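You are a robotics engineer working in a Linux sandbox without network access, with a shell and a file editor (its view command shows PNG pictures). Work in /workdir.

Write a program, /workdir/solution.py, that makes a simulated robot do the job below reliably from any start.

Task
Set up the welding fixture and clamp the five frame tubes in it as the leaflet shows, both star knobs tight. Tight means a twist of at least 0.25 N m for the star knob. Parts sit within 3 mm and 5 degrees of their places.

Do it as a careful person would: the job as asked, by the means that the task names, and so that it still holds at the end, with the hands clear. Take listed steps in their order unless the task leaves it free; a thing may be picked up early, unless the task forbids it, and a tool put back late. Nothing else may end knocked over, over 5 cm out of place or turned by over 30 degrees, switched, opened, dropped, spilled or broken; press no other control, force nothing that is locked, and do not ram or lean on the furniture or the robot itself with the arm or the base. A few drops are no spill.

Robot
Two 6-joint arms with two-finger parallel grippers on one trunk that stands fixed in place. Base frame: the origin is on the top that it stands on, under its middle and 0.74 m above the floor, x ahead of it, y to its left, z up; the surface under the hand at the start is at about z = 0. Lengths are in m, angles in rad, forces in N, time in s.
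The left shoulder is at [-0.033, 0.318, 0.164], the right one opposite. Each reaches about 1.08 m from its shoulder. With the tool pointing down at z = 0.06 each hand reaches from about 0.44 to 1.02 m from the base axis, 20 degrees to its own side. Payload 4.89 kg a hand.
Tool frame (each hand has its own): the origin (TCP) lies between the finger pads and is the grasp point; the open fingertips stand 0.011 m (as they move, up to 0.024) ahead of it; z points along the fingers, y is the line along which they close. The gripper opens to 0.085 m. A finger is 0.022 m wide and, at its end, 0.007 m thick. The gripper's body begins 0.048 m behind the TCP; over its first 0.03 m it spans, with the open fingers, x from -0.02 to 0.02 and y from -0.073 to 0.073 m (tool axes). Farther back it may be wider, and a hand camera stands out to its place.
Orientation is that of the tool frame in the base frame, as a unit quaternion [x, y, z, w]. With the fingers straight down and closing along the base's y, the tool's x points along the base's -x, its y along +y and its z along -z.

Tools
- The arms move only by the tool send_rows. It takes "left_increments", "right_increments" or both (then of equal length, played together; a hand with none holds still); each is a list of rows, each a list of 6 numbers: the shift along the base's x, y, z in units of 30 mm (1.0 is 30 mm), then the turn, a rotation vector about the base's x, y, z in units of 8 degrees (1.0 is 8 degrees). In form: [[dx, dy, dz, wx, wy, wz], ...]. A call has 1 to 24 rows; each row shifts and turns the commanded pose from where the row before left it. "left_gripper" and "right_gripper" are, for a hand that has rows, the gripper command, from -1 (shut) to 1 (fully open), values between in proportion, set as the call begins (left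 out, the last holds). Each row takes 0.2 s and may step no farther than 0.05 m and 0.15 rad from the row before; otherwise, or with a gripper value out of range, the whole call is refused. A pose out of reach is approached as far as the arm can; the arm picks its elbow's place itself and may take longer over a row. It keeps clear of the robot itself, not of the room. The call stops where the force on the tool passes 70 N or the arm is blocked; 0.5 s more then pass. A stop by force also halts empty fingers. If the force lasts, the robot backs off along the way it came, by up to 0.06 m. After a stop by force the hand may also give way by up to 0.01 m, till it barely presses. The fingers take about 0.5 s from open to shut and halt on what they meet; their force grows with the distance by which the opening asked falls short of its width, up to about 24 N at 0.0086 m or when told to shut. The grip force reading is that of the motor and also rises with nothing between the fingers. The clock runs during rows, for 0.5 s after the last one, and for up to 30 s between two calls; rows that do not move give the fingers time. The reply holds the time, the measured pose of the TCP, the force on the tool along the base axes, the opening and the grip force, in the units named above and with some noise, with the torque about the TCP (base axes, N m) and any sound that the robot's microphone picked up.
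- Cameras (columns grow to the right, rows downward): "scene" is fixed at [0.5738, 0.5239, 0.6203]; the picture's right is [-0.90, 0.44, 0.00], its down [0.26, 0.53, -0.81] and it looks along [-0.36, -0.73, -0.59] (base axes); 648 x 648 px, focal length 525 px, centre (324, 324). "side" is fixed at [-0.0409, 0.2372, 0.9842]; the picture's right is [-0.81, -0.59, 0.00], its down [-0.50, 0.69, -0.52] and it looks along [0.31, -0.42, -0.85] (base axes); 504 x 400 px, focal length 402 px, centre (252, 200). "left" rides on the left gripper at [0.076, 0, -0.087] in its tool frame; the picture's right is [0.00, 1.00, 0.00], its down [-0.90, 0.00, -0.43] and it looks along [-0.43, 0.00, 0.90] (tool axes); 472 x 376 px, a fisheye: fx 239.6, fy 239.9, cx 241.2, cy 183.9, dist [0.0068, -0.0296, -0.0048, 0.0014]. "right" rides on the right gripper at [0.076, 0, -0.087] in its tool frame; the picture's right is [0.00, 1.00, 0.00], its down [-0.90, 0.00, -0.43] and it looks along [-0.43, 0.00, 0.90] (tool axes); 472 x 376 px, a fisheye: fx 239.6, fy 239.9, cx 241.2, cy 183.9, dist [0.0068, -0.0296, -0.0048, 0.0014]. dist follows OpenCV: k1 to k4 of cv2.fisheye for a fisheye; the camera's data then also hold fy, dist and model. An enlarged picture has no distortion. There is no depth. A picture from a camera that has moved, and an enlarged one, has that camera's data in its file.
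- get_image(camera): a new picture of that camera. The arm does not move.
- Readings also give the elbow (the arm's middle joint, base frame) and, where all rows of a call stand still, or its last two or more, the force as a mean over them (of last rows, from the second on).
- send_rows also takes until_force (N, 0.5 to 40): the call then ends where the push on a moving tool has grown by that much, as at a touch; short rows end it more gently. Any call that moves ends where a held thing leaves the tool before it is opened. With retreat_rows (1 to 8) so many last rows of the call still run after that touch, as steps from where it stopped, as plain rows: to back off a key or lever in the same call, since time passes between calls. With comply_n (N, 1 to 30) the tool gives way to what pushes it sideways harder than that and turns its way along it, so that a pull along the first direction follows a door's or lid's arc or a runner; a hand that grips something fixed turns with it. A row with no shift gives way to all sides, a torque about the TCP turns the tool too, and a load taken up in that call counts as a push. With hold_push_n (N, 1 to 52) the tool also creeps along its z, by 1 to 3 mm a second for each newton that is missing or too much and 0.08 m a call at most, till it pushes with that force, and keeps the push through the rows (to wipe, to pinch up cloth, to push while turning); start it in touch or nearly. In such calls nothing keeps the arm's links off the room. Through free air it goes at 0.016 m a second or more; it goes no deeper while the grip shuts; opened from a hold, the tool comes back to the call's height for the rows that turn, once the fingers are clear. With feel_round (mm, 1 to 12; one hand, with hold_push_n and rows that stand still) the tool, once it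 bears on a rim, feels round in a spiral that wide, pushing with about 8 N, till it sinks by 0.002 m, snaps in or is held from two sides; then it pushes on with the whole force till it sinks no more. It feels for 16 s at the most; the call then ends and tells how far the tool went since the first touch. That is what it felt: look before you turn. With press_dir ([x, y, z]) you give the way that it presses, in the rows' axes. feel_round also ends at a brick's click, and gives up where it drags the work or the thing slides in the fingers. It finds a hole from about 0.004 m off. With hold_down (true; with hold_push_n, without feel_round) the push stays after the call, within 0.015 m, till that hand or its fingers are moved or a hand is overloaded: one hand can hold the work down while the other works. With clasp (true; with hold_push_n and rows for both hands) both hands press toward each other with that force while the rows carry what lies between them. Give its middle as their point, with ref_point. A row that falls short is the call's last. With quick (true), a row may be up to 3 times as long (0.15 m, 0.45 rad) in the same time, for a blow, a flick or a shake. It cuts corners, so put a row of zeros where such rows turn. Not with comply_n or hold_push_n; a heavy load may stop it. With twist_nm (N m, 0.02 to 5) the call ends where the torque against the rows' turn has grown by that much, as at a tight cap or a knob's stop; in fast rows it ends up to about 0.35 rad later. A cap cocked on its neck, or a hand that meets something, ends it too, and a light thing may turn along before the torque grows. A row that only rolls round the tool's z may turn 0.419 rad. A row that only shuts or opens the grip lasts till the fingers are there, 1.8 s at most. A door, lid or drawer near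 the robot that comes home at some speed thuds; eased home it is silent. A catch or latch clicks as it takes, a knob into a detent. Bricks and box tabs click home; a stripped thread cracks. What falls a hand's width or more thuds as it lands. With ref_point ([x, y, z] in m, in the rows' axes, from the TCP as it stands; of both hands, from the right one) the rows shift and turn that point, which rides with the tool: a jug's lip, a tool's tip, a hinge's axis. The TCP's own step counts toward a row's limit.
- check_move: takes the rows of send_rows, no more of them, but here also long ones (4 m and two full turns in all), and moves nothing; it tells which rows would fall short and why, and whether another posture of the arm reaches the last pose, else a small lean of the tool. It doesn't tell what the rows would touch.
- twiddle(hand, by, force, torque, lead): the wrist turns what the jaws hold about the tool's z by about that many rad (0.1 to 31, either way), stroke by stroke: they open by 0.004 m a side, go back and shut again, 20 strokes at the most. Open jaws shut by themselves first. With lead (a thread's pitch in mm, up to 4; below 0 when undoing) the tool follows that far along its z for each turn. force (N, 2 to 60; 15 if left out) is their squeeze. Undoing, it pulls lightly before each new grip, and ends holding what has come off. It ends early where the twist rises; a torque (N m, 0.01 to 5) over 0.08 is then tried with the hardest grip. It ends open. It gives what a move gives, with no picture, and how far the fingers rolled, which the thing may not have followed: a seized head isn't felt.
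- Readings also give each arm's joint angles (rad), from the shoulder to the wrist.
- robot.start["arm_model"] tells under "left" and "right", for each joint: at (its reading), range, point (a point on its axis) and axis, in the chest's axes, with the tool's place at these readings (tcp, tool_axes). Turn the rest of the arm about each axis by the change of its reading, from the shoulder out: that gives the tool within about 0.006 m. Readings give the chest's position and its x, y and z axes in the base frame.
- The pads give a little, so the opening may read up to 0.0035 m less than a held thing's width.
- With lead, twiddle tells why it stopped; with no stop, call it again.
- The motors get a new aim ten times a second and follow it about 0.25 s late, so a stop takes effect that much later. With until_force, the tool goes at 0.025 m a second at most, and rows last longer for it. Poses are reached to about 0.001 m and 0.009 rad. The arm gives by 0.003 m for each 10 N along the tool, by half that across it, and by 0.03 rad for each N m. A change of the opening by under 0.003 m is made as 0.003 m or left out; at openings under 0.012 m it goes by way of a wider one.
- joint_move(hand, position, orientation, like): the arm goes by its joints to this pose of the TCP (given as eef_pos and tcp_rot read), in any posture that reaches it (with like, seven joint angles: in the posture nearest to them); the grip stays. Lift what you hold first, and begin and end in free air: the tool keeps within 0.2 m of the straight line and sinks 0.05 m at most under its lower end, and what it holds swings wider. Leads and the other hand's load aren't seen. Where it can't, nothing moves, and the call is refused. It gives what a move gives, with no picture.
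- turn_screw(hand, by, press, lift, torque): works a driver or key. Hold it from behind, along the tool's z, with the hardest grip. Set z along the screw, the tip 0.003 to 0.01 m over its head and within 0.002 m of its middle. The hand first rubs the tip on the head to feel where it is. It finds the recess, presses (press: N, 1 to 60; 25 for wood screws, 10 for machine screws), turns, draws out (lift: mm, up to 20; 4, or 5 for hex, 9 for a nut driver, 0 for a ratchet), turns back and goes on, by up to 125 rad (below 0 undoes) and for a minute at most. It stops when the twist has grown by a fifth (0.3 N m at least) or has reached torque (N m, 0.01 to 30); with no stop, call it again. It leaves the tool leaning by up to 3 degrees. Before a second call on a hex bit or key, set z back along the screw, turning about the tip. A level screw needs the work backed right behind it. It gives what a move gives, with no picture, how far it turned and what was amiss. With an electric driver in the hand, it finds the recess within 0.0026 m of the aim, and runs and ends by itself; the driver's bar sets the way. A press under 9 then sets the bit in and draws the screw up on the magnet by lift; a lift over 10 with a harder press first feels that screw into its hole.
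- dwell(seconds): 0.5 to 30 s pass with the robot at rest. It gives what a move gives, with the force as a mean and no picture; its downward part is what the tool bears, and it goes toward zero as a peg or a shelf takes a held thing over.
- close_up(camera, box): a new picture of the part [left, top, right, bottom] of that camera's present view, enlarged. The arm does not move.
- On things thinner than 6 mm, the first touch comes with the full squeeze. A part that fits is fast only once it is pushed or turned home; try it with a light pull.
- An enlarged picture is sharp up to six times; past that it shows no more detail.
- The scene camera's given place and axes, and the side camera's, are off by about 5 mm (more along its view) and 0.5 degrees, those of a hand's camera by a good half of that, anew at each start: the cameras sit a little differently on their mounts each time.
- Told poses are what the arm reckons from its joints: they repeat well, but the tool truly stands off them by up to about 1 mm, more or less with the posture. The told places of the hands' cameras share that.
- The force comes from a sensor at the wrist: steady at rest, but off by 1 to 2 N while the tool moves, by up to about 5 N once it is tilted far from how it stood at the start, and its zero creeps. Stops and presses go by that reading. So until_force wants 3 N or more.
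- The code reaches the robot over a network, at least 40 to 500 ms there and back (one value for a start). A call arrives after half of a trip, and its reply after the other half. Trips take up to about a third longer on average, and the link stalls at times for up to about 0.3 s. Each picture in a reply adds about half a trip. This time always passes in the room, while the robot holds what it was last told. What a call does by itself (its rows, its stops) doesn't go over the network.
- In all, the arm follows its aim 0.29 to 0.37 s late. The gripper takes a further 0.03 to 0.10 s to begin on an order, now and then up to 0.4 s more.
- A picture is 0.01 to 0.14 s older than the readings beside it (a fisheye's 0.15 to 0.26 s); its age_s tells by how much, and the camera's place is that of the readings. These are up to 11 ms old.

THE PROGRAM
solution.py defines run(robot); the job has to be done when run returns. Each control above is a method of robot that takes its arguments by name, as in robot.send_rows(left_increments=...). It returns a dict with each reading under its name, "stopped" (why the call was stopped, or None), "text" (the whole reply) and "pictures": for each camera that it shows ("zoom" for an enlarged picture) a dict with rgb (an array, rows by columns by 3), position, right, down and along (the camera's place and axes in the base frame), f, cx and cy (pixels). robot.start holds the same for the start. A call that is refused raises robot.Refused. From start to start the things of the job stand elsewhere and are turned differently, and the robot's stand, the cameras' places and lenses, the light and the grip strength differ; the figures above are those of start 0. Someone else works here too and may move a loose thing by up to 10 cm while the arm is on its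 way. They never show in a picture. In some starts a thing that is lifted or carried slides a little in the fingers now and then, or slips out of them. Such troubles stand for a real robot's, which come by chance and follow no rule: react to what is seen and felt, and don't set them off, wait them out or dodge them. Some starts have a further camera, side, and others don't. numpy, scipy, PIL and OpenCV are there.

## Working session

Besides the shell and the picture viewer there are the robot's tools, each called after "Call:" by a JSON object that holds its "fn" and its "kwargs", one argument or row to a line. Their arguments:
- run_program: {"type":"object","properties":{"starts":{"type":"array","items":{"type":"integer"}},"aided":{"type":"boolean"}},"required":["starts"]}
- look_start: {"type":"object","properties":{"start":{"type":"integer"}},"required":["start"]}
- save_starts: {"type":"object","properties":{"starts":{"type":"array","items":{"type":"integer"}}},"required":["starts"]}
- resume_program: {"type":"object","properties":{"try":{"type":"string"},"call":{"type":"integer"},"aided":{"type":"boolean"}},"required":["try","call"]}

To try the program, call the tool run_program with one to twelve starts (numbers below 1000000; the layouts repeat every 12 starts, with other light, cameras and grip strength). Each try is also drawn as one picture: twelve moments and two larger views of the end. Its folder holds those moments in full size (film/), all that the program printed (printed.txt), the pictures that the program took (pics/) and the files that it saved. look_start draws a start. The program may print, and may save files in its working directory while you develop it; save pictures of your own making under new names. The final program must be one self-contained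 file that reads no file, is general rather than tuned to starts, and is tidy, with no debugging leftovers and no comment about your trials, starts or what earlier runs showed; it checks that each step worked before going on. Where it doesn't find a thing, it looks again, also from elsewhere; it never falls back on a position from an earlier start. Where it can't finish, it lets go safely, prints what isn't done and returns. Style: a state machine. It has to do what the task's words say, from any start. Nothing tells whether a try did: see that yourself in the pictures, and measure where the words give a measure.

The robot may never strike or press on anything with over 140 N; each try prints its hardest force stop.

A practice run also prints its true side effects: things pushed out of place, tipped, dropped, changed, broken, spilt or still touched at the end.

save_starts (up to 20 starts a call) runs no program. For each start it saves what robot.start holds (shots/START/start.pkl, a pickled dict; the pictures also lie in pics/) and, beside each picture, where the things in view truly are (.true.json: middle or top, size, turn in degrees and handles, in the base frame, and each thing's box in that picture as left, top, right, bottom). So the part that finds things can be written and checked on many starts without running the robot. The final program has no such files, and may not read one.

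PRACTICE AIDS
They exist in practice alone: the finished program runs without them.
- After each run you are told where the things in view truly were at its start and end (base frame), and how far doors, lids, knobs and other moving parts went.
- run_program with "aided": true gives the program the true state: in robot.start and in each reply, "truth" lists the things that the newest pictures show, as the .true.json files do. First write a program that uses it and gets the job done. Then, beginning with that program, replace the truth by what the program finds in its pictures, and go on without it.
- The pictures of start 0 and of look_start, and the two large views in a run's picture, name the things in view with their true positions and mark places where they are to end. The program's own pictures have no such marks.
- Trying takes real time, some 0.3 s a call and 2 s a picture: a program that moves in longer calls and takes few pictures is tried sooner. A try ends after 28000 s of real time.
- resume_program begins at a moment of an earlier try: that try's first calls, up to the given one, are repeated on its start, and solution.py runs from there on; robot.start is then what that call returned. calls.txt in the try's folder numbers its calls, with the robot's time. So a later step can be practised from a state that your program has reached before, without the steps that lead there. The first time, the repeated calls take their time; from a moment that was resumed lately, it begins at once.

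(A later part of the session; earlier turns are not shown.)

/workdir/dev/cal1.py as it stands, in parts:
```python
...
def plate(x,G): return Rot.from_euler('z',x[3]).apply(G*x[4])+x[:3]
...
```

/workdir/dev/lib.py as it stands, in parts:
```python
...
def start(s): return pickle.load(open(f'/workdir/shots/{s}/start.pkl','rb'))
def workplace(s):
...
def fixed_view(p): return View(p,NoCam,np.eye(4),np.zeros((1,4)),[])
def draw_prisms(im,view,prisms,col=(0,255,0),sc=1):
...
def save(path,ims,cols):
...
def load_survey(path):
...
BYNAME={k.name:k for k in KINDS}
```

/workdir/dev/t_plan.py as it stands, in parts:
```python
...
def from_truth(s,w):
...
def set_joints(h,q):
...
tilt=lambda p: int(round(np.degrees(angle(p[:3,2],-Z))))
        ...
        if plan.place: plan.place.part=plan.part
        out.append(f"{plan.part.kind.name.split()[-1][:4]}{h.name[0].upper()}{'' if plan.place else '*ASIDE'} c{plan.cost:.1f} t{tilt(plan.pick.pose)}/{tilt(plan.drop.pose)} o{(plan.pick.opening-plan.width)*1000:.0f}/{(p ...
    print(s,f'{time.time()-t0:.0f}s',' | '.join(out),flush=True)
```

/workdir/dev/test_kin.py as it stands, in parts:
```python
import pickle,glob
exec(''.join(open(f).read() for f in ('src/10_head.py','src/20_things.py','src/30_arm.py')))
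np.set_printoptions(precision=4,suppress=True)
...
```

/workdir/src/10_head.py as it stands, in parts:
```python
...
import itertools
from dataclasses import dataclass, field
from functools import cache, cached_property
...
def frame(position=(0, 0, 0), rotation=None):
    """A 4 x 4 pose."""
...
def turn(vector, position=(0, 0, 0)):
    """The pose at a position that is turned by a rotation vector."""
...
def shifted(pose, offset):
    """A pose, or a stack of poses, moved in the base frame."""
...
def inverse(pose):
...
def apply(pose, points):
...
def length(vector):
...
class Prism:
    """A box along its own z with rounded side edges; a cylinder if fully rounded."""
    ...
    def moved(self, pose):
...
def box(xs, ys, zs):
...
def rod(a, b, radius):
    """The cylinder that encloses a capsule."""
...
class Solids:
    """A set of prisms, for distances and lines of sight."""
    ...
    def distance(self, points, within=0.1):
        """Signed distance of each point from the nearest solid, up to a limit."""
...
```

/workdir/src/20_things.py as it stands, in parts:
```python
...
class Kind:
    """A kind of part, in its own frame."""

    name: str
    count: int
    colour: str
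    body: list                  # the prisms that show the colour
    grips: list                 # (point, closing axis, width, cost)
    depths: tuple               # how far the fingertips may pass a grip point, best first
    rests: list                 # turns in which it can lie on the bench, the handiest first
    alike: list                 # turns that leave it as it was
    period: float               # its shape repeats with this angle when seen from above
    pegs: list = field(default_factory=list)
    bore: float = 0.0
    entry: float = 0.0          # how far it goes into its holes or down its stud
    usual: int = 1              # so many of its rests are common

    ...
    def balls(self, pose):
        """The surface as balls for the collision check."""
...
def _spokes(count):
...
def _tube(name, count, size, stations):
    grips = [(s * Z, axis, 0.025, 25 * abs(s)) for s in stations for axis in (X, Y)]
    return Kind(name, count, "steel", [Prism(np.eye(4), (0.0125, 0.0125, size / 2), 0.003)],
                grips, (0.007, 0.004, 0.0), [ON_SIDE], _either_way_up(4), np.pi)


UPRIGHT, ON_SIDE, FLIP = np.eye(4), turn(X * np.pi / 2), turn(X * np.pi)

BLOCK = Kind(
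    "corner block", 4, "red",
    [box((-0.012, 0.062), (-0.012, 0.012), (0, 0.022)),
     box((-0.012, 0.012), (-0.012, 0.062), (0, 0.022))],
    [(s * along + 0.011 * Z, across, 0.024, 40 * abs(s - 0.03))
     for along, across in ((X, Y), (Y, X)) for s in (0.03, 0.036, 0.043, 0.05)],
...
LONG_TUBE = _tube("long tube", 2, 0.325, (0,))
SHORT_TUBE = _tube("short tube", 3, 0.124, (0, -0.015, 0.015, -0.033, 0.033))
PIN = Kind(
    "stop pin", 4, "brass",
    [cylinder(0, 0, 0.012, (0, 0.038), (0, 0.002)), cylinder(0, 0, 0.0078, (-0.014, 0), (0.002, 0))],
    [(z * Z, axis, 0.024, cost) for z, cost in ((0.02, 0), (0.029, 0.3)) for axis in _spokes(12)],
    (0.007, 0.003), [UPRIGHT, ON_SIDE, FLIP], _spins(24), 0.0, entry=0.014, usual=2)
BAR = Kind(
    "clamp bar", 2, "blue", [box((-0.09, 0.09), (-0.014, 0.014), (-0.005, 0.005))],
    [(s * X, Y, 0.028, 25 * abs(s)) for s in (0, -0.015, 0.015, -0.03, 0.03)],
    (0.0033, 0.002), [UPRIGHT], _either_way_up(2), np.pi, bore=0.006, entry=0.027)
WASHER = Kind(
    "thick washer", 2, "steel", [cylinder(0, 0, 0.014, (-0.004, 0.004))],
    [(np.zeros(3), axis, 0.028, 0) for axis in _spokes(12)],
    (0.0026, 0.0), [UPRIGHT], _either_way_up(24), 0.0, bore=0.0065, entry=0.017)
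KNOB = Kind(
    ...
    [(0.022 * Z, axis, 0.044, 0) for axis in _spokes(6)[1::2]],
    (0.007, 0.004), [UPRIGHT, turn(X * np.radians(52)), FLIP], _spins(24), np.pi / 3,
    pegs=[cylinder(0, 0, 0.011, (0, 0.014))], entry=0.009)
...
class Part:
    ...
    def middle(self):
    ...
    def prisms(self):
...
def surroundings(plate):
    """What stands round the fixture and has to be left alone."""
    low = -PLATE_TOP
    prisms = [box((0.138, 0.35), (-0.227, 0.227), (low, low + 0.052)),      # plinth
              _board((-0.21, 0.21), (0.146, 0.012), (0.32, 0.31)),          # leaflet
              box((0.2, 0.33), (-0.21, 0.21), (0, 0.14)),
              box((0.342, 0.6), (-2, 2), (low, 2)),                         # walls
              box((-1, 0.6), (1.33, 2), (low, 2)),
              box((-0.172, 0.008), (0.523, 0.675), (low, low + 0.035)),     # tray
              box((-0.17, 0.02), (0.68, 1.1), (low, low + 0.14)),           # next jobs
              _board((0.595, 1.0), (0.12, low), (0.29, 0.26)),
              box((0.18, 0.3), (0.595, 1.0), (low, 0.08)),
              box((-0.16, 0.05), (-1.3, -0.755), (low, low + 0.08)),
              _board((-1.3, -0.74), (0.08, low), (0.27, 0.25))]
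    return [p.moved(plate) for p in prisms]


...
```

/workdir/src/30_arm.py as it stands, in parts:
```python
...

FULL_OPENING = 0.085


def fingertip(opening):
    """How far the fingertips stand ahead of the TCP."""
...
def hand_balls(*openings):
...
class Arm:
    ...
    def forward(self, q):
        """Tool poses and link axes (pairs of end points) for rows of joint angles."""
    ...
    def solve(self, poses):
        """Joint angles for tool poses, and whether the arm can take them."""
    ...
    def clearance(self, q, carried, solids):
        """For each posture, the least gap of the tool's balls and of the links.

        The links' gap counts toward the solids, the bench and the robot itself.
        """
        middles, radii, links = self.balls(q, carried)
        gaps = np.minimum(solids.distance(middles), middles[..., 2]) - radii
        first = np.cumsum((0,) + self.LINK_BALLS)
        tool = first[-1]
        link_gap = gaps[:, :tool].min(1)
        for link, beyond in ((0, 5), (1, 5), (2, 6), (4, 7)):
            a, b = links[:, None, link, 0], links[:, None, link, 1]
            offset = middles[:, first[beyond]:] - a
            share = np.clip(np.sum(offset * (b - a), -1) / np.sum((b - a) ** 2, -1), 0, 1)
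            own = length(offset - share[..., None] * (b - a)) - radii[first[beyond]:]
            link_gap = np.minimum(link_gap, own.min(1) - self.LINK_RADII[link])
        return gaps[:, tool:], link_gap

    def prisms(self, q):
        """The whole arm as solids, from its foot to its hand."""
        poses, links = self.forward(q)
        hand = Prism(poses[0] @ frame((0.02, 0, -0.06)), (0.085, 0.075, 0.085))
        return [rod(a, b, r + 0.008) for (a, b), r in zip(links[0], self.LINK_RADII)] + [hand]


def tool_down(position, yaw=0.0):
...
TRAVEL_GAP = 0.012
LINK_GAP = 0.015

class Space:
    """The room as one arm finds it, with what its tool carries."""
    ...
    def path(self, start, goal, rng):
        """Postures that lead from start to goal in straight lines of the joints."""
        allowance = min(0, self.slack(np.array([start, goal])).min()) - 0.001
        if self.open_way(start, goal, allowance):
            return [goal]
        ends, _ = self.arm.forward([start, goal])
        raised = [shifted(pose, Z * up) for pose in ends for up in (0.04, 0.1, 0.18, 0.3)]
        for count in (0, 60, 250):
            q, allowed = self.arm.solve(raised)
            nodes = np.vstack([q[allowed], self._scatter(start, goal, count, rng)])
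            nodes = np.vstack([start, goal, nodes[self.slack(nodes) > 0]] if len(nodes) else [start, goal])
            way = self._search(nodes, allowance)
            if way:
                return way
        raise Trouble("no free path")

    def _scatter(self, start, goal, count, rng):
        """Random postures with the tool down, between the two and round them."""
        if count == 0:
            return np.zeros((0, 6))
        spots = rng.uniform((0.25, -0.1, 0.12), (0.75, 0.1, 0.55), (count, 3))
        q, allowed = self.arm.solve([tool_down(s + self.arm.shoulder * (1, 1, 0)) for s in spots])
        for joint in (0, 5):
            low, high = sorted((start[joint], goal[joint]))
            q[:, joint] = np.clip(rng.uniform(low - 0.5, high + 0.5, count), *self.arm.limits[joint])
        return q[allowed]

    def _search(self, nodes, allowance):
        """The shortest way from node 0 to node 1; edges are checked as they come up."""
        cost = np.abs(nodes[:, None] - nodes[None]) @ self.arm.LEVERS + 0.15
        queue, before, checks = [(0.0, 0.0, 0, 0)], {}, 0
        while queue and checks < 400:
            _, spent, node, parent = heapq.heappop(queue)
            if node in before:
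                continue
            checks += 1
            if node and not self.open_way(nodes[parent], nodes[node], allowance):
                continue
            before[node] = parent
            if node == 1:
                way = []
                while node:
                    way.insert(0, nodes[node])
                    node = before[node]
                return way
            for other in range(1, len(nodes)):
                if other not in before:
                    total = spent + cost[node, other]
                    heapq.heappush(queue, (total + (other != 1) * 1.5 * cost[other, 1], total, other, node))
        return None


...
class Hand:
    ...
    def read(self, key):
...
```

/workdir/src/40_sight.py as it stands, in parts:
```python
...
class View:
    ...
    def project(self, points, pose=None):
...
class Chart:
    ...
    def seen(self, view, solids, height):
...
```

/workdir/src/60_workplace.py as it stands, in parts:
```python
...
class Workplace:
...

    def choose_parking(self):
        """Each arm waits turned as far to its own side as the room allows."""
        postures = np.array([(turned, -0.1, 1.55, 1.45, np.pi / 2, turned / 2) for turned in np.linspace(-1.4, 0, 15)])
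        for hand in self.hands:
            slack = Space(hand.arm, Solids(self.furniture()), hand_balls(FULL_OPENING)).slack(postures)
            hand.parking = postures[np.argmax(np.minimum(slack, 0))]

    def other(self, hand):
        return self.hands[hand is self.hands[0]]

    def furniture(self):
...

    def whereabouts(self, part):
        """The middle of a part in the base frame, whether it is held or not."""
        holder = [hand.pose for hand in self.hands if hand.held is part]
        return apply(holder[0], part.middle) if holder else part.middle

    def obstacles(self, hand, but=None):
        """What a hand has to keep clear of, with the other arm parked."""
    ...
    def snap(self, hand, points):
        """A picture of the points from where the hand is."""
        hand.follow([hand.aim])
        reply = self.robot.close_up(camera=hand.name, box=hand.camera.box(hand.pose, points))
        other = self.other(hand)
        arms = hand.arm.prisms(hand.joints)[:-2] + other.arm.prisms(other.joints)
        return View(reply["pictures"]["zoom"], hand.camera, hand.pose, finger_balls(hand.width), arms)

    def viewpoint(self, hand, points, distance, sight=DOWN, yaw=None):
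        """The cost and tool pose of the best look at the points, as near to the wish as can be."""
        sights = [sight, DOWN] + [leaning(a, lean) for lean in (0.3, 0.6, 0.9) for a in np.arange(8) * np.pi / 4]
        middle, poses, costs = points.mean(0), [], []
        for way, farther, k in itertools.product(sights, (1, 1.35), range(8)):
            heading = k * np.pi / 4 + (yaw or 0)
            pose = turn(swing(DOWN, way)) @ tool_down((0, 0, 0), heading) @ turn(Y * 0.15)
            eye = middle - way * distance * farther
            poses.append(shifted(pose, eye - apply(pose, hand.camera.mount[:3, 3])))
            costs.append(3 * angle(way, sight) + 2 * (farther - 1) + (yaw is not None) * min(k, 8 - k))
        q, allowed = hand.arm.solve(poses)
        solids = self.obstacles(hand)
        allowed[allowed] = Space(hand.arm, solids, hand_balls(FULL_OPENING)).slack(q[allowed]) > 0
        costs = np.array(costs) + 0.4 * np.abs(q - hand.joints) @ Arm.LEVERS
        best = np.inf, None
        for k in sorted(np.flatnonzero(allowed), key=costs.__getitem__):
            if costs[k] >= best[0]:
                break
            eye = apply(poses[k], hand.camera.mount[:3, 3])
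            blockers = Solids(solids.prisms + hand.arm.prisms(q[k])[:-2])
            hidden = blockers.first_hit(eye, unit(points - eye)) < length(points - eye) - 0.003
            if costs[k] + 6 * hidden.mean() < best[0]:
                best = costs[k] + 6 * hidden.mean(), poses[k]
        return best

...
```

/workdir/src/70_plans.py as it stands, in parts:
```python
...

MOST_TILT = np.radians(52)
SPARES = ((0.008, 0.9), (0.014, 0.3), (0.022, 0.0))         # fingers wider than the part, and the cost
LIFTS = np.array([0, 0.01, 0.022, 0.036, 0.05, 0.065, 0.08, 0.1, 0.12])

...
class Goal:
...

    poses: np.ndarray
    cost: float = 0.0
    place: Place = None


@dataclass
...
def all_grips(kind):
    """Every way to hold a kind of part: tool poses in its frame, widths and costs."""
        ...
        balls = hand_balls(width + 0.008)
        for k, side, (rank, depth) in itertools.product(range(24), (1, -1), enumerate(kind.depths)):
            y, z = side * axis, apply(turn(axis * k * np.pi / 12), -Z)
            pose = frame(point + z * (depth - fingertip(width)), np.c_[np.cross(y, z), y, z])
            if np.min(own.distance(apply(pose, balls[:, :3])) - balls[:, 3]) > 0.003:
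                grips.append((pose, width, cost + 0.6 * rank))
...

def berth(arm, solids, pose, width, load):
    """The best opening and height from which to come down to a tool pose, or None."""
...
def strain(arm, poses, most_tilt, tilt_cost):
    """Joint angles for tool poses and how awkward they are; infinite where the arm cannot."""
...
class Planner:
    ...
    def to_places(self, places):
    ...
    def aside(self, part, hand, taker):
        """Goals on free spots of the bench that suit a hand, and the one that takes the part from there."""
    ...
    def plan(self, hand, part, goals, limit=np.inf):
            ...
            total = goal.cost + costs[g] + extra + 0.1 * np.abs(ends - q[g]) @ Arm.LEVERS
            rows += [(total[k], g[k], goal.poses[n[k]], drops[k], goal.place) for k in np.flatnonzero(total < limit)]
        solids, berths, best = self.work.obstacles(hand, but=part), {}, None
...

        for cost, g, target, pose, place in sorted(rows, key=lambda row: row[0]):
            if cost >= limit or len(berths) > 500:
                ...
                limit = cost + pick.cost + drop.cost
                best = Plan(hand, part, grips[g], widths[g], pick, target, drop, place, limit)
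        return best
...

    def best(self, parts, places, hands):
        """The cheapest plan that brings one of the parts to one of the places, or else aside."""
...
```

```bash
cd /workdir && cat > /tmp/t.py <<'E'
exec(open('/workdir/dev/lib.py').read())
import re
D=pickle.load(open('runs/012_start0/probe.pkl','rb'))
w=workplace(0); arm=w.hands[0].arm
for pose,q,link,text in sorted(D,key=lambda d:d[2]):
    if 'short' in text and link>0.0 and 'other arm' not in text:
        m=re.search(r'row ([\d, ]+) \(row \d+: (.*?); short by ([\d.]+) m',text)
        rows=m.group(1).split(', ')
        mid,rad,links=arm.balls(q[None],hand_balls(.045))
        cam=mid[0,-1]-arm.shoulder
        print(f"{link*1000:.0f} rows {rows[0]}-{rows[-1]} {m.group(2)[-14:]} {m.group(3)} q",np.round(q,2),'r',round(length(pose[:2,3]-arm.shoulder[:2]),2),'cam',np.round(cam,2))
print(sorted(round(d[1][2],2) for d in D if 'short' not in d[3])[-8:], sorted(round(d[2]*1000) for d in D if 'other arm' in d[3]))
E
python /tmp/t.py
```

```text
1 rows 13-22 e robot's body 0.009 q [-2.33 -0.33  2.76  1.69  1.3  -2.86] r 0.2 cam [ 0.   -0.21 -0.12]
3 rows 20-22 e robot's body 0.022 q [-0.09 -0.48  2.75  2.    1.59 -0.07] r 0.19 cam [ 0.1   0.12 -0.02]
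5 rows 15-18 e robot's body 0.012 q [-0.13 -0.25  2.73  1.75  1.23  0.36] r 0.22 cam [ 0.1   0.2  -0.01]
10 rows 14-22 e robot's body 0.004 q [-1.52 -0.47  2.75  1.76  1.68  2.96] r 0.13 cam [ 0.14 -0.18 -0.09]
12 rows 15-22 e robot's body 0.022 q [ 0.15 -0.47  2.75  1.77  1.44 -2.91] r 0.18 cam [ 0.17  0.16 -0.09]
13 rows 21-22 e robot's body 0.014 q [-1.33 -0.29  2.66  1.85  1.63 -0.1 ] r 0.17 cam [ 0.14 -0.07 -0.01]
22 rows 15-22 e robot's body 0.006 q [-1.6  -0.43  2.74  1.81  1.74  2.83] r 0.13 cam [ 0.13 -0.2  -0.09]
23 rows 22-22 e robot's body 0.004 q [ 0.27 -0.41  2.78  2.37  1.57 -2.76] r 0.24 cam [ 0.24  0.17 -0.04]
24 rows 22-22 e robot's body 0.004 q [ 0.48 -0.4   2.78  2.38  1.57 -2.  ] r 0.24 cam [ 0.18  0.16 -0.04]
24 rows 22-22 e robot's body 0.004 q [-1.2  -0.4   2.78  2.38  1.57  1.04] r 0.24 cam [ 0.25 -0.08 -0.04]
26 rows 19-22 e robot's body 0.025 q [-1.72 -0.4   2.78  2.05  1.15  0.88] r 0.26 cam [ 0.23 -0.15 -0.01]
28 rows 16-22 e robot's body 0.015 q [-0.31 -0.4   2.73  1.83  1.74  2.84] r 0.13 cam [ 0.24  0.07 -0.09]
29 rows 20-22 e robot's body 0.013 q [ 0.72 -0.16  2.77  2.14  2.23  2.26] r 0.13 cam [ 0.09  0.2  -0.12]
30 rows 18-18 e robot's body 0.008 q [-1.14 -0.12  2.63  1.77  1.3   0.29] r 0.22 cam [ 0.22 -0.01 -0.01]
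32 rows 17-22 e robot's body 0.003 q [-2.23 -0.24  2.77  1.94  1.01  0.68] r 0.28 cam [ 0.14 -0.24 -0.01]
33 rows 18-19 e robot's body 0.017 q [-0.34 -0.1   2.61  1.77  1.83  2.87] r 0.13 cam [ 0.25  0.04 -0.12]
34 rows 20-22 e robot's body 0.007 q [ 0.46 -0.11  2.69  2.01  2.15 -0.71] r 0.14 cam [ 0.12  0.08 -0.01]
37 rows 17-22 e robot's body 0.012 q [ 0.17 -0.4   2.74  1.9   1.86  2.6 ] r 0.12 cam [ 0.18  0.17 -0.09]
37 rows 18-18 e robot's body 0.004 q [-0.56 -0.07  2.59  1.76  1.81 -0.25] r 0.13 cam [ 0.15  0.   -0.01]
38 rows 16-18 e robot's body 0.007 q [-1.64 -0.16  2.67  1.76  1.28 -2.83] r 0.22 cam [ 0.14 -0.21 -0.12]
38 rows 17-22 e robot's body 0.008 q [-1.04 -0.22  2.73  1.86  1.09  0.54] r 0.26 cam [ 0.25  0.04 -0.01]
38 rows 17-18 e robot's body 0.007 q [-2.14 -0.13  2.65  1.79  1.23 -2.78] r 0.24 cam [ 0.02 -0.26 -0.12]
38 rows 18-19 e robot's body 0.005 q [-1.03 -0.21  2.75  1.94  1.03 -2.49] r 0.28 cam [ 0.24 -0.07 -0.12]
[np.float64(2.77), np.float64(2.77), np.float64(2.77), np.float64(2.77), np.float64(2.77), np.float64(2.77), np.float64(2.77), np.float64(2.77)] [38, 38, 38, 38, 38, 38, 38, 38]
```

```bash
cd /workdir && cat > /tmp/t.py <<'E'
exec(open('/workdir/dev/lib.py').read())
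import re
D=pickle.load(open('runs/012_start0/probe.pkl','rb'))
w=workplace(0); arm=w.hands[0].arm
F=[];G=[]
def gaps(q):
    m,r,links=arm.balls(q[None],hand_balls(.085)); m=m[0]; links=links[0]
    first=np.cumsum((0,)+arm.LINK_BALLS); out=[]
    for link,lo,hi in ((0,5,8),(0,8,9),(1,5,8),(1,8,9),(2,5,6),(2,6,8),(2,8,9),(0,4,5),(1,4,5)):
        a,b=links[link]; sl=slice(first[lo],first[hi] if hi<9 else None); o=m[sl]-a
        sh=np.clip(o@(b-a)/np.sum((b-a)**2),0,1); out.append((length(o-sh[:,None]*(b-a))-r[sl]).min()-arm.LINK_RADII[link])
    return np.r_[np.array(out)*1000,q[2]]
for pose,q,link,text in D:
    if 'other arm' in text: continue
    rows=[]
    if 'short' in text: rows=list(map(int,re.search(r'row ([\d, ]+) \(',text).group(1).split(', ')))
    for row,z in zip(range(18,23),(0.1,0.075,0.05,0.025,0)):
        qq=arm.solve(shifted(pose,Z*z))[0][0]
        if row in rows and (row==rows[0] or row==rows[-1]): F.append(gaps(qq))
        elif not rows: G.append(gaps(qq))
F=np.array(F);G=np.array(G)
np.set_printoptions(precision=2)
print('good min',G.min(0),'max q2',G[:,-1].max()); print(np.percentile(G,3,axis=0))
for f in F[F[:,:9].min(1)>0]: print(np.int32(f[:9]),round(f[9],2))
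E
python /tmp/t.py
```

```text
good min [26.59 31.92 35.98 17.84 39.69 26.9  30.84 27.95 47.55  2.07] max q2 2.7746530211519103
[46.17 48.34 50.51 36.13 53.59 40.01 46.79 47.61 62.56  2.23]
[37 46 39 11 49 40 19 39 57] 2.75
[ 90  24  96  43  94  85  68  89 108] 2.62
[65 25 70 61 69 57 87 66 79] 2.69
[ 95  65  81  14 103  87  21  94 118] 2.59
[ 25 114  32  85  36  23  91  27  44] 2.78
[61 16 74 32 70 60 64 63 80] 2.69
[34 16 40 59 41 29 81 35 49] 2.77
[ 47 106  57  42  54  44  52  49  63] 2.73
[142  81  93   8 143 101  17 139 160] 2.47
[ 82 113  77  17  91  83  29  83 105] 2.63
[ 25 113  36  45  36  25  53  27  44] 2.78
[141  90  92  10 139  99  22 134 155] 2.48
[47 39 55 27 57 48 39 49 66] 2.73
[ 26 100  33  85  37  23  94  27  45] 2.78
[ 33 119  43  43  42  31  53  35  50] 2.77
[109 120  78   6 113  88  21 106 128] 2.56
[ 89 119  71  12  96  81  26  89 110] 2.61
[41 49 54 36 51 41 54 42 60] 2.74
[36 53 26  0 45 34 13 37 53] 2.76
[ 26 100  33  82  37  23  90  27  45] 2.78
[43 33 49 22 53 44 33 44 62] 2.74
[ 96  51  73   8 102  79  15  95 117] 2.6
[37 24 38 10 49 41 18 39 57] 2.75
[120  40 102  16 149 110  26 145 166] 2.45
[116  40  95  29 135 103  39 130 151] 2.5
[ 88  62  83  14  94  84  22  88 107] 2.62
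[73 62 82 12 79 68 21 74 90] 2.66
[ 97  51  73   9 102  79  17  95 117] 2.59
[ 93  61  78  11 101  84  19  93 116] 2.6
[108  45  86  19 132  92  25 125 148] 2.5
[76 65 77  7 86 77 14 78 99] 2.64
[37 64 50  3 49 38 10 39 58] 2.75
[ 95  67  82  15 103  88  21  95 118] 2.59
[ 91  69  73   8 100  79  14  91 114] 2.6
[127  47 109  23 154 117  31 151 171] 2.43
```

```bash
cd /workdir && cat > /tmp/t.py <<'E'
exec(open('/workdir/dev/lib.py').read())
ims=[]
for s in (2,3,7):
    v=fixed_view(start(s)['pictures']['scene']); w=workplace(s); im=v.rgb.copy()
    draw_prisms(im,v,[box((-1.6,-0.62),(0.85,1.4),(-0.78,0.35)).moved(w.plate)],(0,255,0))
    ims.append(im[:,:400]); print(s,v.pose[:3,3]-w.plate[:3,3])
save('v/a.png',ims,3)
E
python /tmp/t.py
```

```text
2 [-0.1336 -1.0375  0.5209]
3 [ 0.0282 -1.3492  0.5187]
7 [-0.7157 -1.6332  0.7086]
```

View /workdir/v/a.png

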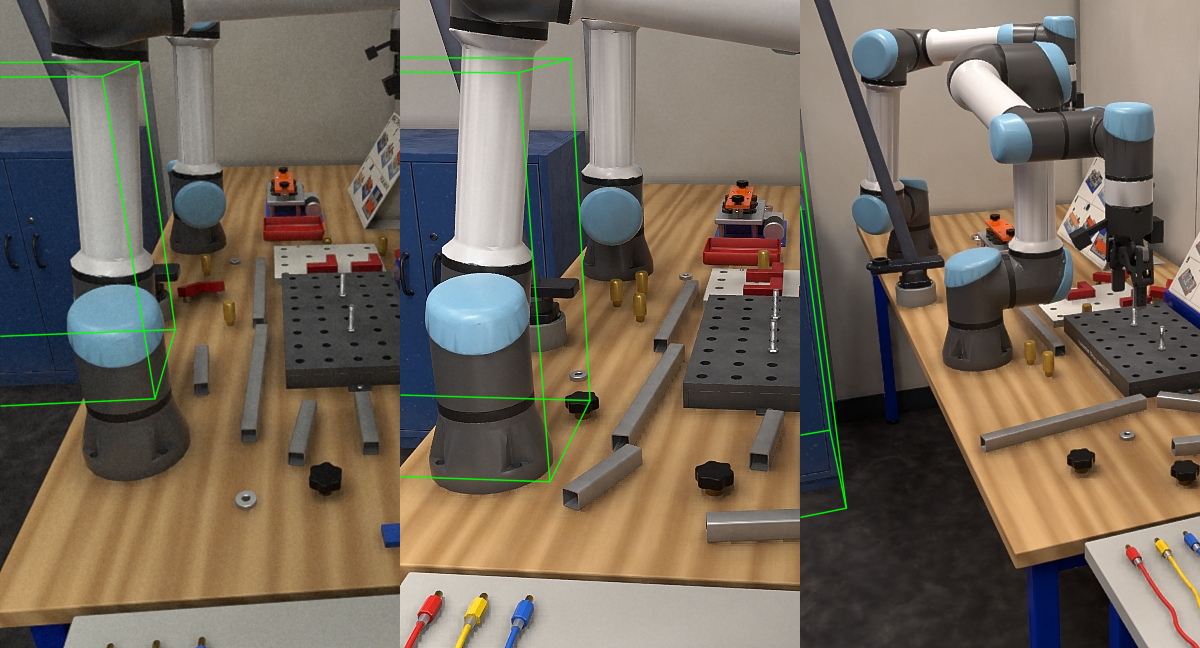

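```bash
cd /workdir && cat > dev/edit.py <<'E'
def sub(path,*pairs):
    path='/workdir/src/'+path; s=open(path).read()
    for a,b in zip(pairs[::2],pairs[1::2]):
        assert s.count(a)==1,(s.count(a),a[:70]); s=s.replace(a,b)
    open(path,'w').write(s)
def between(path,a,b,new):
    path='/workdir/src/'+path; s=open(path).read(); assert s.count(a)==1,(s.count(a),a)
    i=s.index(a); j=s.index(b,i+1) if b else len(s); open(path,'w').write(s[:i]+new+s[j:])
E
python - <<'E'
import sys; sys.path.insert(0,'dev')
from edit import *
sub('20_things.py','''              box((-0.172, 0.008), (0.523''','''              box((-1.8, -0.55), (0.8, 1.4), (low, 0.2)),                   # cabinet
              box((-0.172, 0.008), (0.523''',
'''    depths: tuple               # how far the fingertips may pass a grip point, best first''','''    depths: tuple               # how far the fingertips may pass a grip point, best first''')
sub('30_arm.py','''        for link, beyond in ((0, 5), (1, 5), (2, 6), (4, 7)):''','''        for link, beyond, margin in ((0, 5, SELF_GAP), (1, 5, SELF_GAP), (2, 6, SELF_GAP), (4, 7, 0)):''',
'''own.min(1) - self.LINK_RADII[link])''','''own.min(1) - self.LINK_RADII[link] - margin)''',
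'''FULL_OPENING = 0.085
''','''FULL_OPENING = 0.085
SELF_GAP = 0.022                # the robot keeps this far from its own body
''',
'''    def prisms(self, q):
        """The whole arm as solids, from its foot to its hand."""
        poses, links = self.forward(q)
        hand = Prism(poses[0] @ frame((0.02, 0, -0.06)), (0.085, 0.075, 0.085))
        return [rod(a, b, r + 0.008) for''','''    def prisms(self, q, margin=SELF_GAP):
        """The whole arm as solids, from its foot to its hand."""
        poses, links = self.forward(q)
        hand = Prism(poses[0] @ frame((0.02, 0, -0.06)), np.add((0.08, 0.07, 0.08), margin))
        return [rod(a, b, r + margin) for''')
between('30_arm.py','    def _scatter(','    def _search(','''    def _scatter(self, start, goal, count, rng):
        """Random postures between the two and round them: with the tool down, and like theirs."""
        if count == 0:
            return np.zeros((0, 6))
        spots = rng.uniform((0.25, -0.1, 0.12), (0.75, 0.1, 0.55), (count, 3))
        q, allowed = self.arm.solve([tool_down(s + self.arm.shoulder * (1, 1, 0)) for s in spots])
        for joint in (0, 5):
            low, high = sorted((start[joint], goal[joint]))
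            q[:, joint] = np.clip(rng.uniform(low - 0.5, high + 0.5, count), *self.arm.limits[joint])
        ends, _ = self.arm.forward([start, goal])
        offsets = rng.uniform((-0.1, -0.2, 0), (0.25, 0.2, 0.25), (count, 3))
        near, possible = self.arm.solve([shifted(ends[k % 2], offset) for k, offset in enumerate(offsets)])
        return np.vstack([q[allowed], near[possible]])

''')
sub('30_arm.py','for count in (0, 60, 250):','for count in (0, 40, 160):','checks < 400','checks < 900')
between('60_workplace.py','    def choose_parking(','    def other(','''    def choose_parking(self):
        """Each arm waits swung as far round its own side as the room allows."""
        postures = np.array([(swung, -0.1, 1.55, 1.45, np.pi / 2, 0) for swung in np.linspace(0, -2.5, 26)])
        for hand in self.hands:
            slack = Space(hand.arm, Solids(self.furniture()), hand_balls(FULL_OPENING)).slack(postures)
            hand.parking = postures[max(np.argmin(np.r_[slack > 0, False]) - 1, 0)]

''')
sub('60_workplace.py','arms = hand.arm.prisms(hand.joints)[:-2] + other.arm.prisms(other.joints)','arms = hand.arm.prisms(hand.joints, 0.008)[:-2] + other.arm.prisms(other.joints, 0.008)',
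'hand.arm.prisms(q[k])[:-2]','hand.arm.prisms(q[k], 0.008)[:-2]')
between('70_plans.py','    def best(self',None,'''    def direct(self, parts, places, hands):
        """The cheapest plan that brings one of the parts to one of the places, or None."""
        best, goals = None, self.to_places(places)
        for hand, part in itertools.product(hands, parts):
            best = self.plan(hand, part, goals, best.cost if best else DEAREST) or best
        return best

    def relay(self, part, places, hands):
        """A plan that sets a part aside; if possible so that it can go to one of the places from there."""
        spot = apply(self.work.plate, places[0].pose[:3, 3] if places else np.zeros(3))
        taker = min(self.work.hands, key=lambda h: abs(length(spot[:2] - h.arm.shoulder[:2]) - 0.55))
        fallback = None
        for hand in sorted(hands, key=lambda h: h is not taker):
            goals = self.aside(part, hand, taker)
            for _ in range(10):
                plan = self.plan(hand, part, goals)
                if plan is None:
                    break
                with self.work.without(part):
                    if not places or self.direct([Part(part.kind, self.work.plate @ plan.target)], places, self.work.hands):
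                        return plan
                fallback = fallback or plan
                goals = [goal for goal in goals if goal is not plan.goal]
        return fallback

    def best(self, parts, places, hands):
        """A plan for one of the parts: straight to one of the places, or else by way of the bench."""
        relays = (self.relay(part, places, hands) for part in sorted(parts, key=lambda part: part.failures))
        return self.direct(parts, places, hands) or next(filter(None, relays), None)


''')
sub('70_plans.py','''    place: Place
    cost: float
''','''    goal: Goal
    cost: float

    @property
    def place(self):
        return self.goal.place
''','drops[k], goal.place) for k','drops[k], goal) for k','for cost, g, target, pose, place in','for cost, g, target, pose, goal in','target, drop, place, limit)','target, drop, goal, limit)',
'''MOST_TILT = np.radians(52)
''','''MOST_TILT = np.radians(52)
DEAREST = 9.0                   # a dearer transfer goes by way of the bench
''')
sub('60_workplace.py','''    def whereabouts(''','''    @contextmanager
    def without(self, part):
        """The bench as it will be once a part has been taken away."""
        parts, self.parts = self.parts, [other for other in self.parts if other is not part]
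        try:
            yield
        finally:
            self.parts = parts

    def whereabouts(''')
sub('10_head.py','from dataclasses','from contextlib import contextmanager\nfrom dataclasses')
E
sed -i 's/out.append(f"{plan.part/(plan.cost>3 or not plan.place or n=="NOPATH") and out.append(f"{plan.part/' dev/t_plan.py
(python dev/t_plan.py 0 1 2 3 4 5 > /tmp/o1 2>&1 &  python dev/t_plan.py 6 7 8 9 10 11 > /tmp/o2 2>&1; wait); cat /tmp/o1 /tmp/o2
```

```text
0 10s NOPLAN step 3, long tube 1 of 2 [array([ 0.219 , -0.5445,  0.0125])]
1 16s blocR c6.3 t21/30 o22/22 n2 | NOPLAN step 2, corner block 3 of 4 [array([ 0.6606, -0.1352,  0.0257])] | tubeR c5.1 t15/15 o22/22 n3 | pinR*ASIDE c9.2 t0/0 o22/22 | pinL c7.3 t45/45 o22/22 n2 | NOPLAN step 5, stop pin 1 of 4 [array([0.515, 0.026, 0.012])] | tubeR c6.9 t30/30 o22/22 n2
2 10s pinR*ASIDE c10.7 t15/15 o22/22 n2 | pinR c7.2 t45/45 o22/22 n3 | washR c4.0 t15/15 o22/22
3 12s tubeR*ASIDE c11.4 t45/45 o22/22
4 6s tubeR*ASIDE c11.7 t45/45 o14/22 n2 | pinR c3.4 t15/15 o22/22 n2 | NOPLAN step 6, short tube 1 of 1 [array([ 0.106 , -0.578 ,  0.0125])]
5 13s NOPLAN step 3, long tube 1 of 2 [array([ 0.2409, -0.3088,  0.0125])] | NOPLAN step 6, short tube 1 of 1 [array([ 0.1069, -0.2913,  0.0125])] | NOPLAN step 8, thick washer 1 of 2 [array([ 0.1726, -0.4973,  0.004 ])]
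6 11s tubeR c4.5 t15/15 o22/22 n2 | NOPLAN step 3, long tube 2 of 2 [array([ 0.084 , -0.64  ,  0.0125])] | pinR c5.5 t30/30 o22/22 n2 | NOPLAN step 6, short tube 1 of 1 [array([ 0.215 , -0.505 ,  0.0125])]
7 7s tubeR c6.8 t30/30 o22/22 n3 | pinR c3.5 t15/15 o22/22 | pinR c6.8 t45/45 o22/22 n2
8 12s NOPLAN step 3, long tube 2 of 2 [array([ 0.234 , -0.609 ,  0.0125])] | pinR c3.1 t15/15 o22/22 n2 | pinR*ASIDE c8.5 t0/0 o22/22 | pinL c8.6 t45/45 o22/22 n2 | NOPLAN step 6, short tube 1 of 1 [array([ 0.141 , -0.576 ,  0.0125])] | washR c3.4 t15/15 o22/22
9 12s blocR c3.1 t17/0 o22/22 n2 | tubeR*ASIDE c11.2 t45/45 o14/22 n2 | pinR c6.4 t30/30 o14/22 n2
10 12s blocL*ASIDE c10.9 t49/49 o8/22 n2 | tubeR c5.2 t15/15 o22/22 n3 | pinR c3.8 t15/15 o22/22 | pinR c5.4 t30/30 o22/22 | tubeR c4.5 t0/0 o22/22 n2
11 12s 
```

```bash
cd /workdir && cat > dev/t_why.py <<'E'
src=open('/workdir/dev/t_plan.py').read().split("if __name__")[0]; exec(src)
CASES=[(0,LONG_TUBE,.219,-.5445),(1,BLOCK,.66,-.135),(1,PIN,.515,.026),(4,SHORT_TUBE,.106,-.578),(5,LONG_TUBE,.24,-.309),(5,SHORT_TUBE,.107,-.291),(5,WASHER,.173,-.497),(6,LONG_TUBE,.084,-.64),(6,SHORT_TUBE,.215,-.505),(8,LONG_TUBE,.234,-.609),(8,SHORT_TUBE,.141,-.576)]
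def setup(s):
    w=workplace(s); w.choose_parking()
    try: w.parts=[Part(BYNAME[n],p) for n,p in pickle.load(open(f'dev/parts{s}.pkl','rb'))]
    except FileNotFoundError: w.parts=from_truth(s,w)
    for h in w.hands: set_joints(h,h.parking)
    return w
if __name__=='__main__':
  for s,k,x,y in CASES:
    w=setup(s); part=min([p for p in w.parts if p.kind is k],key=lambda p:length(p.middle[:2]-(x,y)))
    print(s,k.name,x,y,'park',[round(h.parking[0],1) for h in w.hands])
    for h in w.hands:
        G,W,C=all_grips(k); poses=part.pose@G; q,c=strain(h.arm,poses,MOST_TILT,2); ok=np.flatnonzero(np.isfinite(c))
        if not len(ok): print('   ',h.name,'no IK'); continue
        S=w.obstacles(h,but=part); res=[]
        for g in ok:
            qq,al=h.arm.solve([shifted(poses[g],Z*l) for l in LIFTS]); 
            tool,link=h.arm.clearance(qq,hand_balls(W[g],W[g]+.008),S); _,own=h.arm.clearance(qq,hand_balls(W[g],W[g]+.008),Solids([]))
            res.append((min(tool[:6].min()-.0008,link[:6].min()-.008)-(not al[:6].all())*.02,tilt(poses[g]),tool[:7].min(1),link[:7],own[:7],al[:7].sum(),berth(h.arm,S,poses[g],W[g],k.balls(inverse(G[g])))is not None))
        r=max(res,key=lambda r:r[0]); print('   ',h.name,len(ok),'berths',sum(r[6] for r in res),'tilt',r[1],'tool',np.int32(r[2][::2]*1000),'link',np.int32(r[3][::2]*1000),'own',np.int32(r[4][::2]*1000),r[5])
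E
python dev/t_why.py
```

```text
0 long tube 0.219 -0.5445 park [np.float64(-2.5), np.float64(-0.7)]
    right 9 berths 0 tilt 30 tool [ 6 29 42 60] link [32 33 38 38] own [32 33 38 38] 7
    left 12 berths 0 tilt 30 tool [-36 -43 -63 -73] link [-33 -33 -31 -34] own [38 38 38 38] 7
1 corner block 0.66 -0.135 park [np.float64(-2.5), np.float64(-0.7)]
    right 255 berths 0 tilt 49 tool [-7 -7 -7 -7] link [11  8  8  8] own [26 26 26 26] 7
    left 218 berths 0 tilt 49 tool [ -9 -12 -19  -7] link [16 25 31 36] own [38 38 38 38] 7
1 stop pin 0.515 0.026 park [np.float64(-2.5), np.float64(-0.7)]
    right 168 berths 0 tilt 33 tool [-1 14 31 54] link [38 38 38 38] own [38 38 38 38] 7
    left 104 berths 0 tilt 21 tool [-1 17 29 51] link [38 38 38 38] own [38 38 38 38] 7
4 short tube 0.106 -0.578 park [np.float64(-2.5), np.float64(-0.7)]
    right 34 berths 0 tilt 45 tool [ 4 26 54 60] link [38 38 38 38] own [38 38 38 38] 7
    left 42 berths 0 tilt 45 tool [-58 -68 -72 -72] link [-29 -35 -34 -34] own [38 38 38 38] 7
5 long tube 0.24 -0.309 park [np.float64(-2.5), np.float64(-1.9)]
    right 15 berths 8 tilt 15 tool [ 9 11 25 52] link [13 28 38 38] own [13 28 38 38] 7
    left 33 berths 22 tilt 0 tool [ 9 12 27 55] link [38 38 38 38] own [38 38 38 38] 7
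5 short tube 0.107 -0.291 park [np.float64(-2.5), np.float64(-1.9)]
    right 50 berths 0 tilt 30 tool [ 7 28 56 60] link [38 38 38 38] own [38 38 38 38] 7
    left 96 berths 0 tilt 15 tool [ 9 18 19 27] link [38 38 38 38] own [38 38 38 38] 7
5 thick washer 0.173 -0.497 park [np.float64(-2.5), np.float64(-1.9)]
    right 60 berths 0 tilt 30 tool [-1 20 41 60] link [35 35 35 29] own [35 35 35 29] 7
    left 122 berths 0 tilt 45 tool [ -5  -2  -6 -23] link [25 33 31 34] own [38 38 38 38] 7
6 long tube 0.084 -0.64 park [np.float64(-2.5), np.float64(-0.7)]
    right 9 berths 0 tilt 15 tool [ 9 31 59 60] link [30 29 34 38] own [30 29 34 38] 7
    left 3 berths 0 tilt 45 tool [-63 -83 -95 -93] link [-113 -109 -107 -102] own [38 38 38 38] 7
6 short tube 0.215 -0.505 park [np.float64(-2.5), np.float64(-0.7)]
    right 42 berths 0 tilt 45 tool [ 4 26 50 60] link [19 19 25 22] own [19 19 25 22] 7
    left 96 berths 0 tilt 45 tool [ 0 17 13  8] link [5 5 5 5] own [38 38 38 38] 7
8 long tube 0.234 -0.609 park [np.float64(-2.5), np.float64(-0.7)]
    right 15 berths 0 tilt 15 tool [ 9 18 30 54] link [38 38 38 38] own [38 38 38 38] 7
    left 3 berths 0 tilt 45 tool [-36 -38 -54 -79] link [-26 -33 -34 -29] own [38 38 38 38] 7
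8 short tube 0.141 -0.576 park [np.float64(-2.5), np.float64(-0.7)]
    right 41 berths 0 tilt 45 tool [ 4 26 54 60] link [19 20 26 22] own [19 20 26 22] 7
    left 30 berths 0 tilt 45 tool [-30 -40 -43 -52] link [ 0 -4 -4 -2] own [38 38 38 38] 7
```

```bash
cd /workdir && python - <<'E'
import sys; sys.path.insert(0,'dev')
from edit import *
sub('30_arm.py','''            link_gap = np.minimum(link_gap, own.min(1) - self.LINK_RADII[link] - margin)''','''            own -= self.LINK_RADII[link] + margin * (radii[first[beyond]:] > 0)
            link_gap = np.minimum(link_gap, own.min(1))''','LINK_GAP = 0.015','LINK_GAP = 0.012')
sub('20_things.py','''    depths: tuple               # how far the fingertips may pass a grip point, best first''','''    depths: tuple               # where the fingertips may end from a grip point (ahead, aside), best first''',
'grips, (0.007, 0.004, 0.0), [ON_SIDE]','grips, DEEP, [ON_SIDE]','''    (0.007, 0.004, 0.0),
    [turn(np.radians(16.7)''','''    DEEP, [turn(np.radians(16.7)''',
''' for axis in _spokes(12)],
    (0.007, 0.003), [UP''',''' for axis in _spokes(12)]
    + [(0.012 * Z, Z, 0.052, 2)],
    ((0.007, 0), (0.003, 0)), [UP''',
'(0.0033, 0.002), [UPRIGHT]','SHALLOW, [UPRIGHT]','(0.0026, 0.0), [UPRIGHT]','SHALLOW, [UPRIGHT]','(0.007, 0.004), [UPRIGHT, turn','DEEP[:2], [UPRIGHT, turn',
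'''UPRIGHT, ON_SIDE, FLIP = np.eye(4), turn(X * np.pi / 2), turn(X * np.pi)
''','''UPRIGHT, ON_SIDE, FLIP = np.eye(4), turn(X * np.pi / 2), turn(X * np.pi)
DEEP = ((0.007, 0), (0.004, 0), (0, 0))
SHALLOW = ((0.0026, 0), (0.001, 0.006), (0.001, -0.006), (-0.0003, 0.0075), (-0.0003, -0.0075))
''')
sub('70_plans.py','''        for k, side, (rank, depth) in itertools.product(range(24), (1, -1), enumerate(kind.depths)):
            y, z = side * axis, apply(turn(axis * k * np.pi / 12), -Z)
            pose = frame(point + z * (depth - fingertip(width)), np.c_[np.cross(y, z), y, z])
''','''        for k, side, (rank, (ahead, aside)) in itertools.product(range(24), (1, -1), enumerate(kind.depths)):
            y, z = side * axis, apply(turn(axis * k * np.pi / 12), X if axis[2] else -Z)
            pose = frame(point, np.c_[np.cross(y, z), y, z]) @ frame((aside, 0, ahead - fingertip(width)))
''')
E
python dev/t_why.py | grep -v "berths 0" | cut -c1-40 | tr '\n' ' '; cat > /tmp/t.py <<'E'
exec(open('/workdir/dev/t_why.py').read().rsplit("if __name__",1)[0])
w=setup(1); k=BLOCK; part=min([p for p in w.parts if p.kind is k],key=lambda p:length(p.middle[:2]-(.66,-.135))); print(part.pose)
for h in w.hands:
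    G,W,C=all_grips(k); poses=part.pose@G; q,c=strain(h.arm,poses,MOST_TILT,2); ok=np.flatnonzero(np.isfinite(c))
    S=w.obstacles(h,but=part); seen=set()
    for g in ok:
        key=tuple(np.round(poses[g][:3,:3].ravel(),2))
        if key in seen: continue
        seen.add(key); m,r,_=h.arm.balls(q[g][None],hand_balls(.024,.032)); d=np.array([Solids([p]).distance(m[0])-r for p in S.prisms])
        i,j=np.unravel_index(d.argmin(),d.shape)
        if d.min()>-0.04: print(h.name,np.round(poses[g][:3,2],2),np.round(poses[g][:3,0],2),'gap',round(d.min(),3),'prism',i,np.round(S.prisms[i].pose[:3,3],2),'ball',j,len(r),np.round(m[0,j],2))
E
python /tmp/t.py
```

```text
0 long tube 0.219 -0.5445 park [np.float     right 9 berths 5 tilt 30 tool [ 6 29 1 corner block 0.66 -0.135 park [np.floa 1 stop pin 0.515 0.026 park [np.float64(     right 196 berths 9 tilt 0 tool [ 2 1     left 132 berths 9 tilt 0 tool [ 2  9 4 short tube 0.106 -0.578 park [np.float     right 34 berths 5 tilt 45 tool [ 4 2 5 long tube 0.24 -0.309 park [np.float64     right 15 berths 8 tilt 15 tool [ 9 1     left 33 berths 22 tilt 0 tool [ 9 12 5 short tube 0.107 -0.291 park [np.float     right 50 berths 34 tilt 30 tool [ 7  5 thick washer 0.173 -0.497 park [np.flo     right 156 berths 17 tilt 30 tool [ 2 6 long tube 0.084 -0.64 park [np.float64     right 9 berths 8 tilt 15 tool [ 9 31 6 short tube 0.215 -0.505 park [np.float     right 42 berths 2 tilt 45 tool [ 4 2 8 long tube 0.234 -0.609 park [np.float6     right 15 berths 11 tilt 15 tool [ 9  8 short tube 0.141 -0.576 park [np.float     right 41 berths 2 tilt 45 tool [ 4 2 [[-0.1154 -0.9664  0.2295  0.6851]
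 [ 0.9723 -0.1571 -0.1729 -0.1537]
 [ 0.2032  0.2032  0.9578  0.005 ]
 [ 0.      0.      0.      1.    ]]
right [-0.19 -0.08 -0.98] [ 0.17 -0.98  0.05] gap -0.034 prism 11 [ 0.88 -0.44  1.02] ball 28 159 [ 0.74 -0.1   0.29]
right [-0.19 -0.08 -0.98] [-0.17  0.98 -0.05] gap -0.034 prism 11 [ 0.88 -0.44  1.02] ball 28 159 [ 0.74 -0.1   0.29]
right [-0.14 -0.34 -0.93] [ 0.21 -0.93  0.3 ] gap -0.026 prism 9 [ 0.65 -0.44  0.2 ] ball 21 159 [ 0.68 -0.21  0.29]
right [-0.14 -0.34 -0.93] [-0.21  0.93 -0.3 ] gap -0.026 prism 9 [ 0.65 -0.44  0.2 ] ball 21 159 [ 0.68 -0.21  0.29]
right [-0.08 -0.57 -0.82] [ 0.24 -0.81  0.53] gap -0.015 prism 11 [ 0.88 -0.44  1.02] ball 147 159 [ 0.75 -0.07  0.08]
right [-0.08 -0.57 -0.82] [-0.24  0.81 -0.53] gap -0.015 prism 11 [ 0.88 -0.44  1.02] ball 118 159 [ 0.75 -0.07  0.08]
right [-0.01 -0.76 -0.65] [ 0.26 -0.64  0.73] gap -0.009 prism 11 [ 0.88 -0.44  1.02] ball 147 159 [ 0.74 -0.05  0.07]
right [-0.01 -0.76 -0.65] [-0.26  0.64 -0.73] gap -0.009 prism 11 [ 0.88 -0.44  1.02] ball 118 159 [ 0.74 -0.05  0.07]
right [-0.23  0.17 -0.96] [-0.97 -0.16  0.2 ] gap -0.02 prism 9 [ 0.65 -0.44  0.2 ] ball 28 159 [ 0.72 -0.21  0.29]
right [ 0.72  0.22 -0.65] [-0.68  0.07 -0.73] gap -0.012 prism 7 [ 0.4  -0.36  0.07] ball 21 159 [ 0.43 -0.38  0.12]
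right [ 0.72  0.22 -0.65] [ 0.68 -0.07  0.73] gap -0.012 prism 7 [ 0.4  -0.36  0.07] ball 21 159 [ 0.43 -0.38  0.12]
right [ 0.52  0.23 -0.82] [-0.85  0.01 -0.53] gap -0.022 prism 10 [ 0.67 -0.44  0.11] ball 147 159 [ 0.62 -0.24  0.08]
right [ 0.28  0.23 -0.93] [-0.95 -0.05 -0.3 ] gap -0.022 prism 10 [ 0.67 -0.44  0.11] ball 147 159 [ 0.64 -0.24  0.09]
right [ 0.03  0.21 -0.98] [-0.99 -0.11 -0.05] gap -0.02 prism 10 [ 0.67 -0.44  0.11] ball 147 159 [ 0.66 -0.24  0.1 ]
left [-0.19 -0.08 -0.98] [ 0.17 -0.98  0.05] gap -0.034 prism 11 [ 0.88 -0.44  1.02] ball 28 159 [ 0.74 -0.1   0.29]
left [-0.19 -0.08 -0.98] [-0.17  0.98 -0.05] gap -0.034 prism 11 [ 0.88 -0.44  1.02] ball 28 159 [ 0.74 -0.1   0.29]
left [-0.14 -0.34 -0.93] [ 0.21 -0.93  0.3 ] gap -0.028 prism 16 [0.62 0.36 0.15] ball 21 159 [0.69 0.14 0.26]
left [-0.14 -0.34 -0.93] [-0.21  0.93 -0.3 ] gap -0.028 prism 16 [0.62 0.36 0.15] ball 21 159 [0.69 0.14 0.26]
left [ 0.72  0.22 -0.65] [-0.68  0.07 -0.73] gap -0.011 prism 10 [ 0.67 -0.44  0.11] ball 89 159 [ 0.6  -0.24  0.07]
left [ 0.72  0.22 -0.65] [ 0.68 -0.07  0.73] gap -0.011 prism 10 [ 0.67 -0.44  0.11] ball 60 159 [ 0.6  -0.24  0.07]
left [ 0.52  0.23 -0.82] [-0.85  0.01 -0.53] gap -0.022 prism 10 [ 0.67 -0.44  0.11] ball 147 159 [ 0.62 -0.24  0.08]
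left [ 0.52  0.23 -0.82] [ 0.85 -0.01  0.53] gap -0.022 prism 10 [ 0.67 -0.44  0.11] ball 118 159 [ 0.62 -0.24  0.08]
left [ 0.28  0.23 -0.93] [-0.95 -0.05 -0.3 ] gap -0.022 prism 10 [ 0.67 -0.44  0.11] ball 147 159 [ 0.64 -0.24  0.09]
left [ 0.28  0.23 -0.93] [0.95 0.05 0.3 ] gap -0.022 prism 10 [ 0.67 -0.44  0.11] ball 118 159 [ 0.64 -0.24  0.09]
left [ 0.03  0.21 -0.98] [-0.99 -0.11 -0.05] gap -0.02 prism 10 [ 0.67 -0.44  0.11] ball 147 159 [ 0.66 -0.24  0.1 ]
left [ 0.03  0.21 -0.98] [0.99 0.11 0.05] gap -0.02 prism 10 [ 0.67 -0.44  0.11] ball 118 159 [ 0.66 -0.24  0.1 ]
left [-0.23  0.17 -0.96] [-0.97 -0.16  0.2 ] gap -0.024 prism 9 [ 0.65 -0.44  0.2 ] ball 28 159 [ 0.71 -0.21  0.29]
left [-0.23  0.17 -0.96] [ 0.97  0.16 -0.2 ] gap -0.026 prism 11 [ 0.88 -0.44  1.02] ball 158 159 [ 0.75 -0.17  0.12]
```

```bash
cd /workdir && cat > /tmp/t.py <<'E'
exec(open('/workdir/dev/lib.py').read())
ims=[]
for path in ('runs/011_start0','runs/011_start5'):
    w,cal,sur,sea=load_survey(path)
    P=apply(w.plate,(0.27,0.22,0.0)); S=surroundings(w.plate)[:4]
    vs=sorted([v for v in sur if np.all(np.abs(v.project(P)-236)<200)],key=lambda v:-inverse(w.plate)[1]@v.pose[:,3])[:1]
    for v in vs:
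        im=cv2.resize(v.rgb,None,fx=1.4,fy=1.4); draw_prisms(im,v,S,(0,255,0),1.4); ims.append(im); print(apply(inverse(w.plate),v.pose[:3,3]))
v=fixed_view(start(1)['pictures']['scene']); w=workplace(1); im=cv2.resize(v.rgb,None,fx=2,fy=2); draw_prisms(im,v,surroundings(w.plate)[:4],(0,255,0),2); ims.append(im[300:960,:500])
save('v/a.png',ims,3)
E
python /tmp/t.py
```

```text
[0.2001 0.3289 0.3431]
[0.1953 0.3246 0.3375]
```

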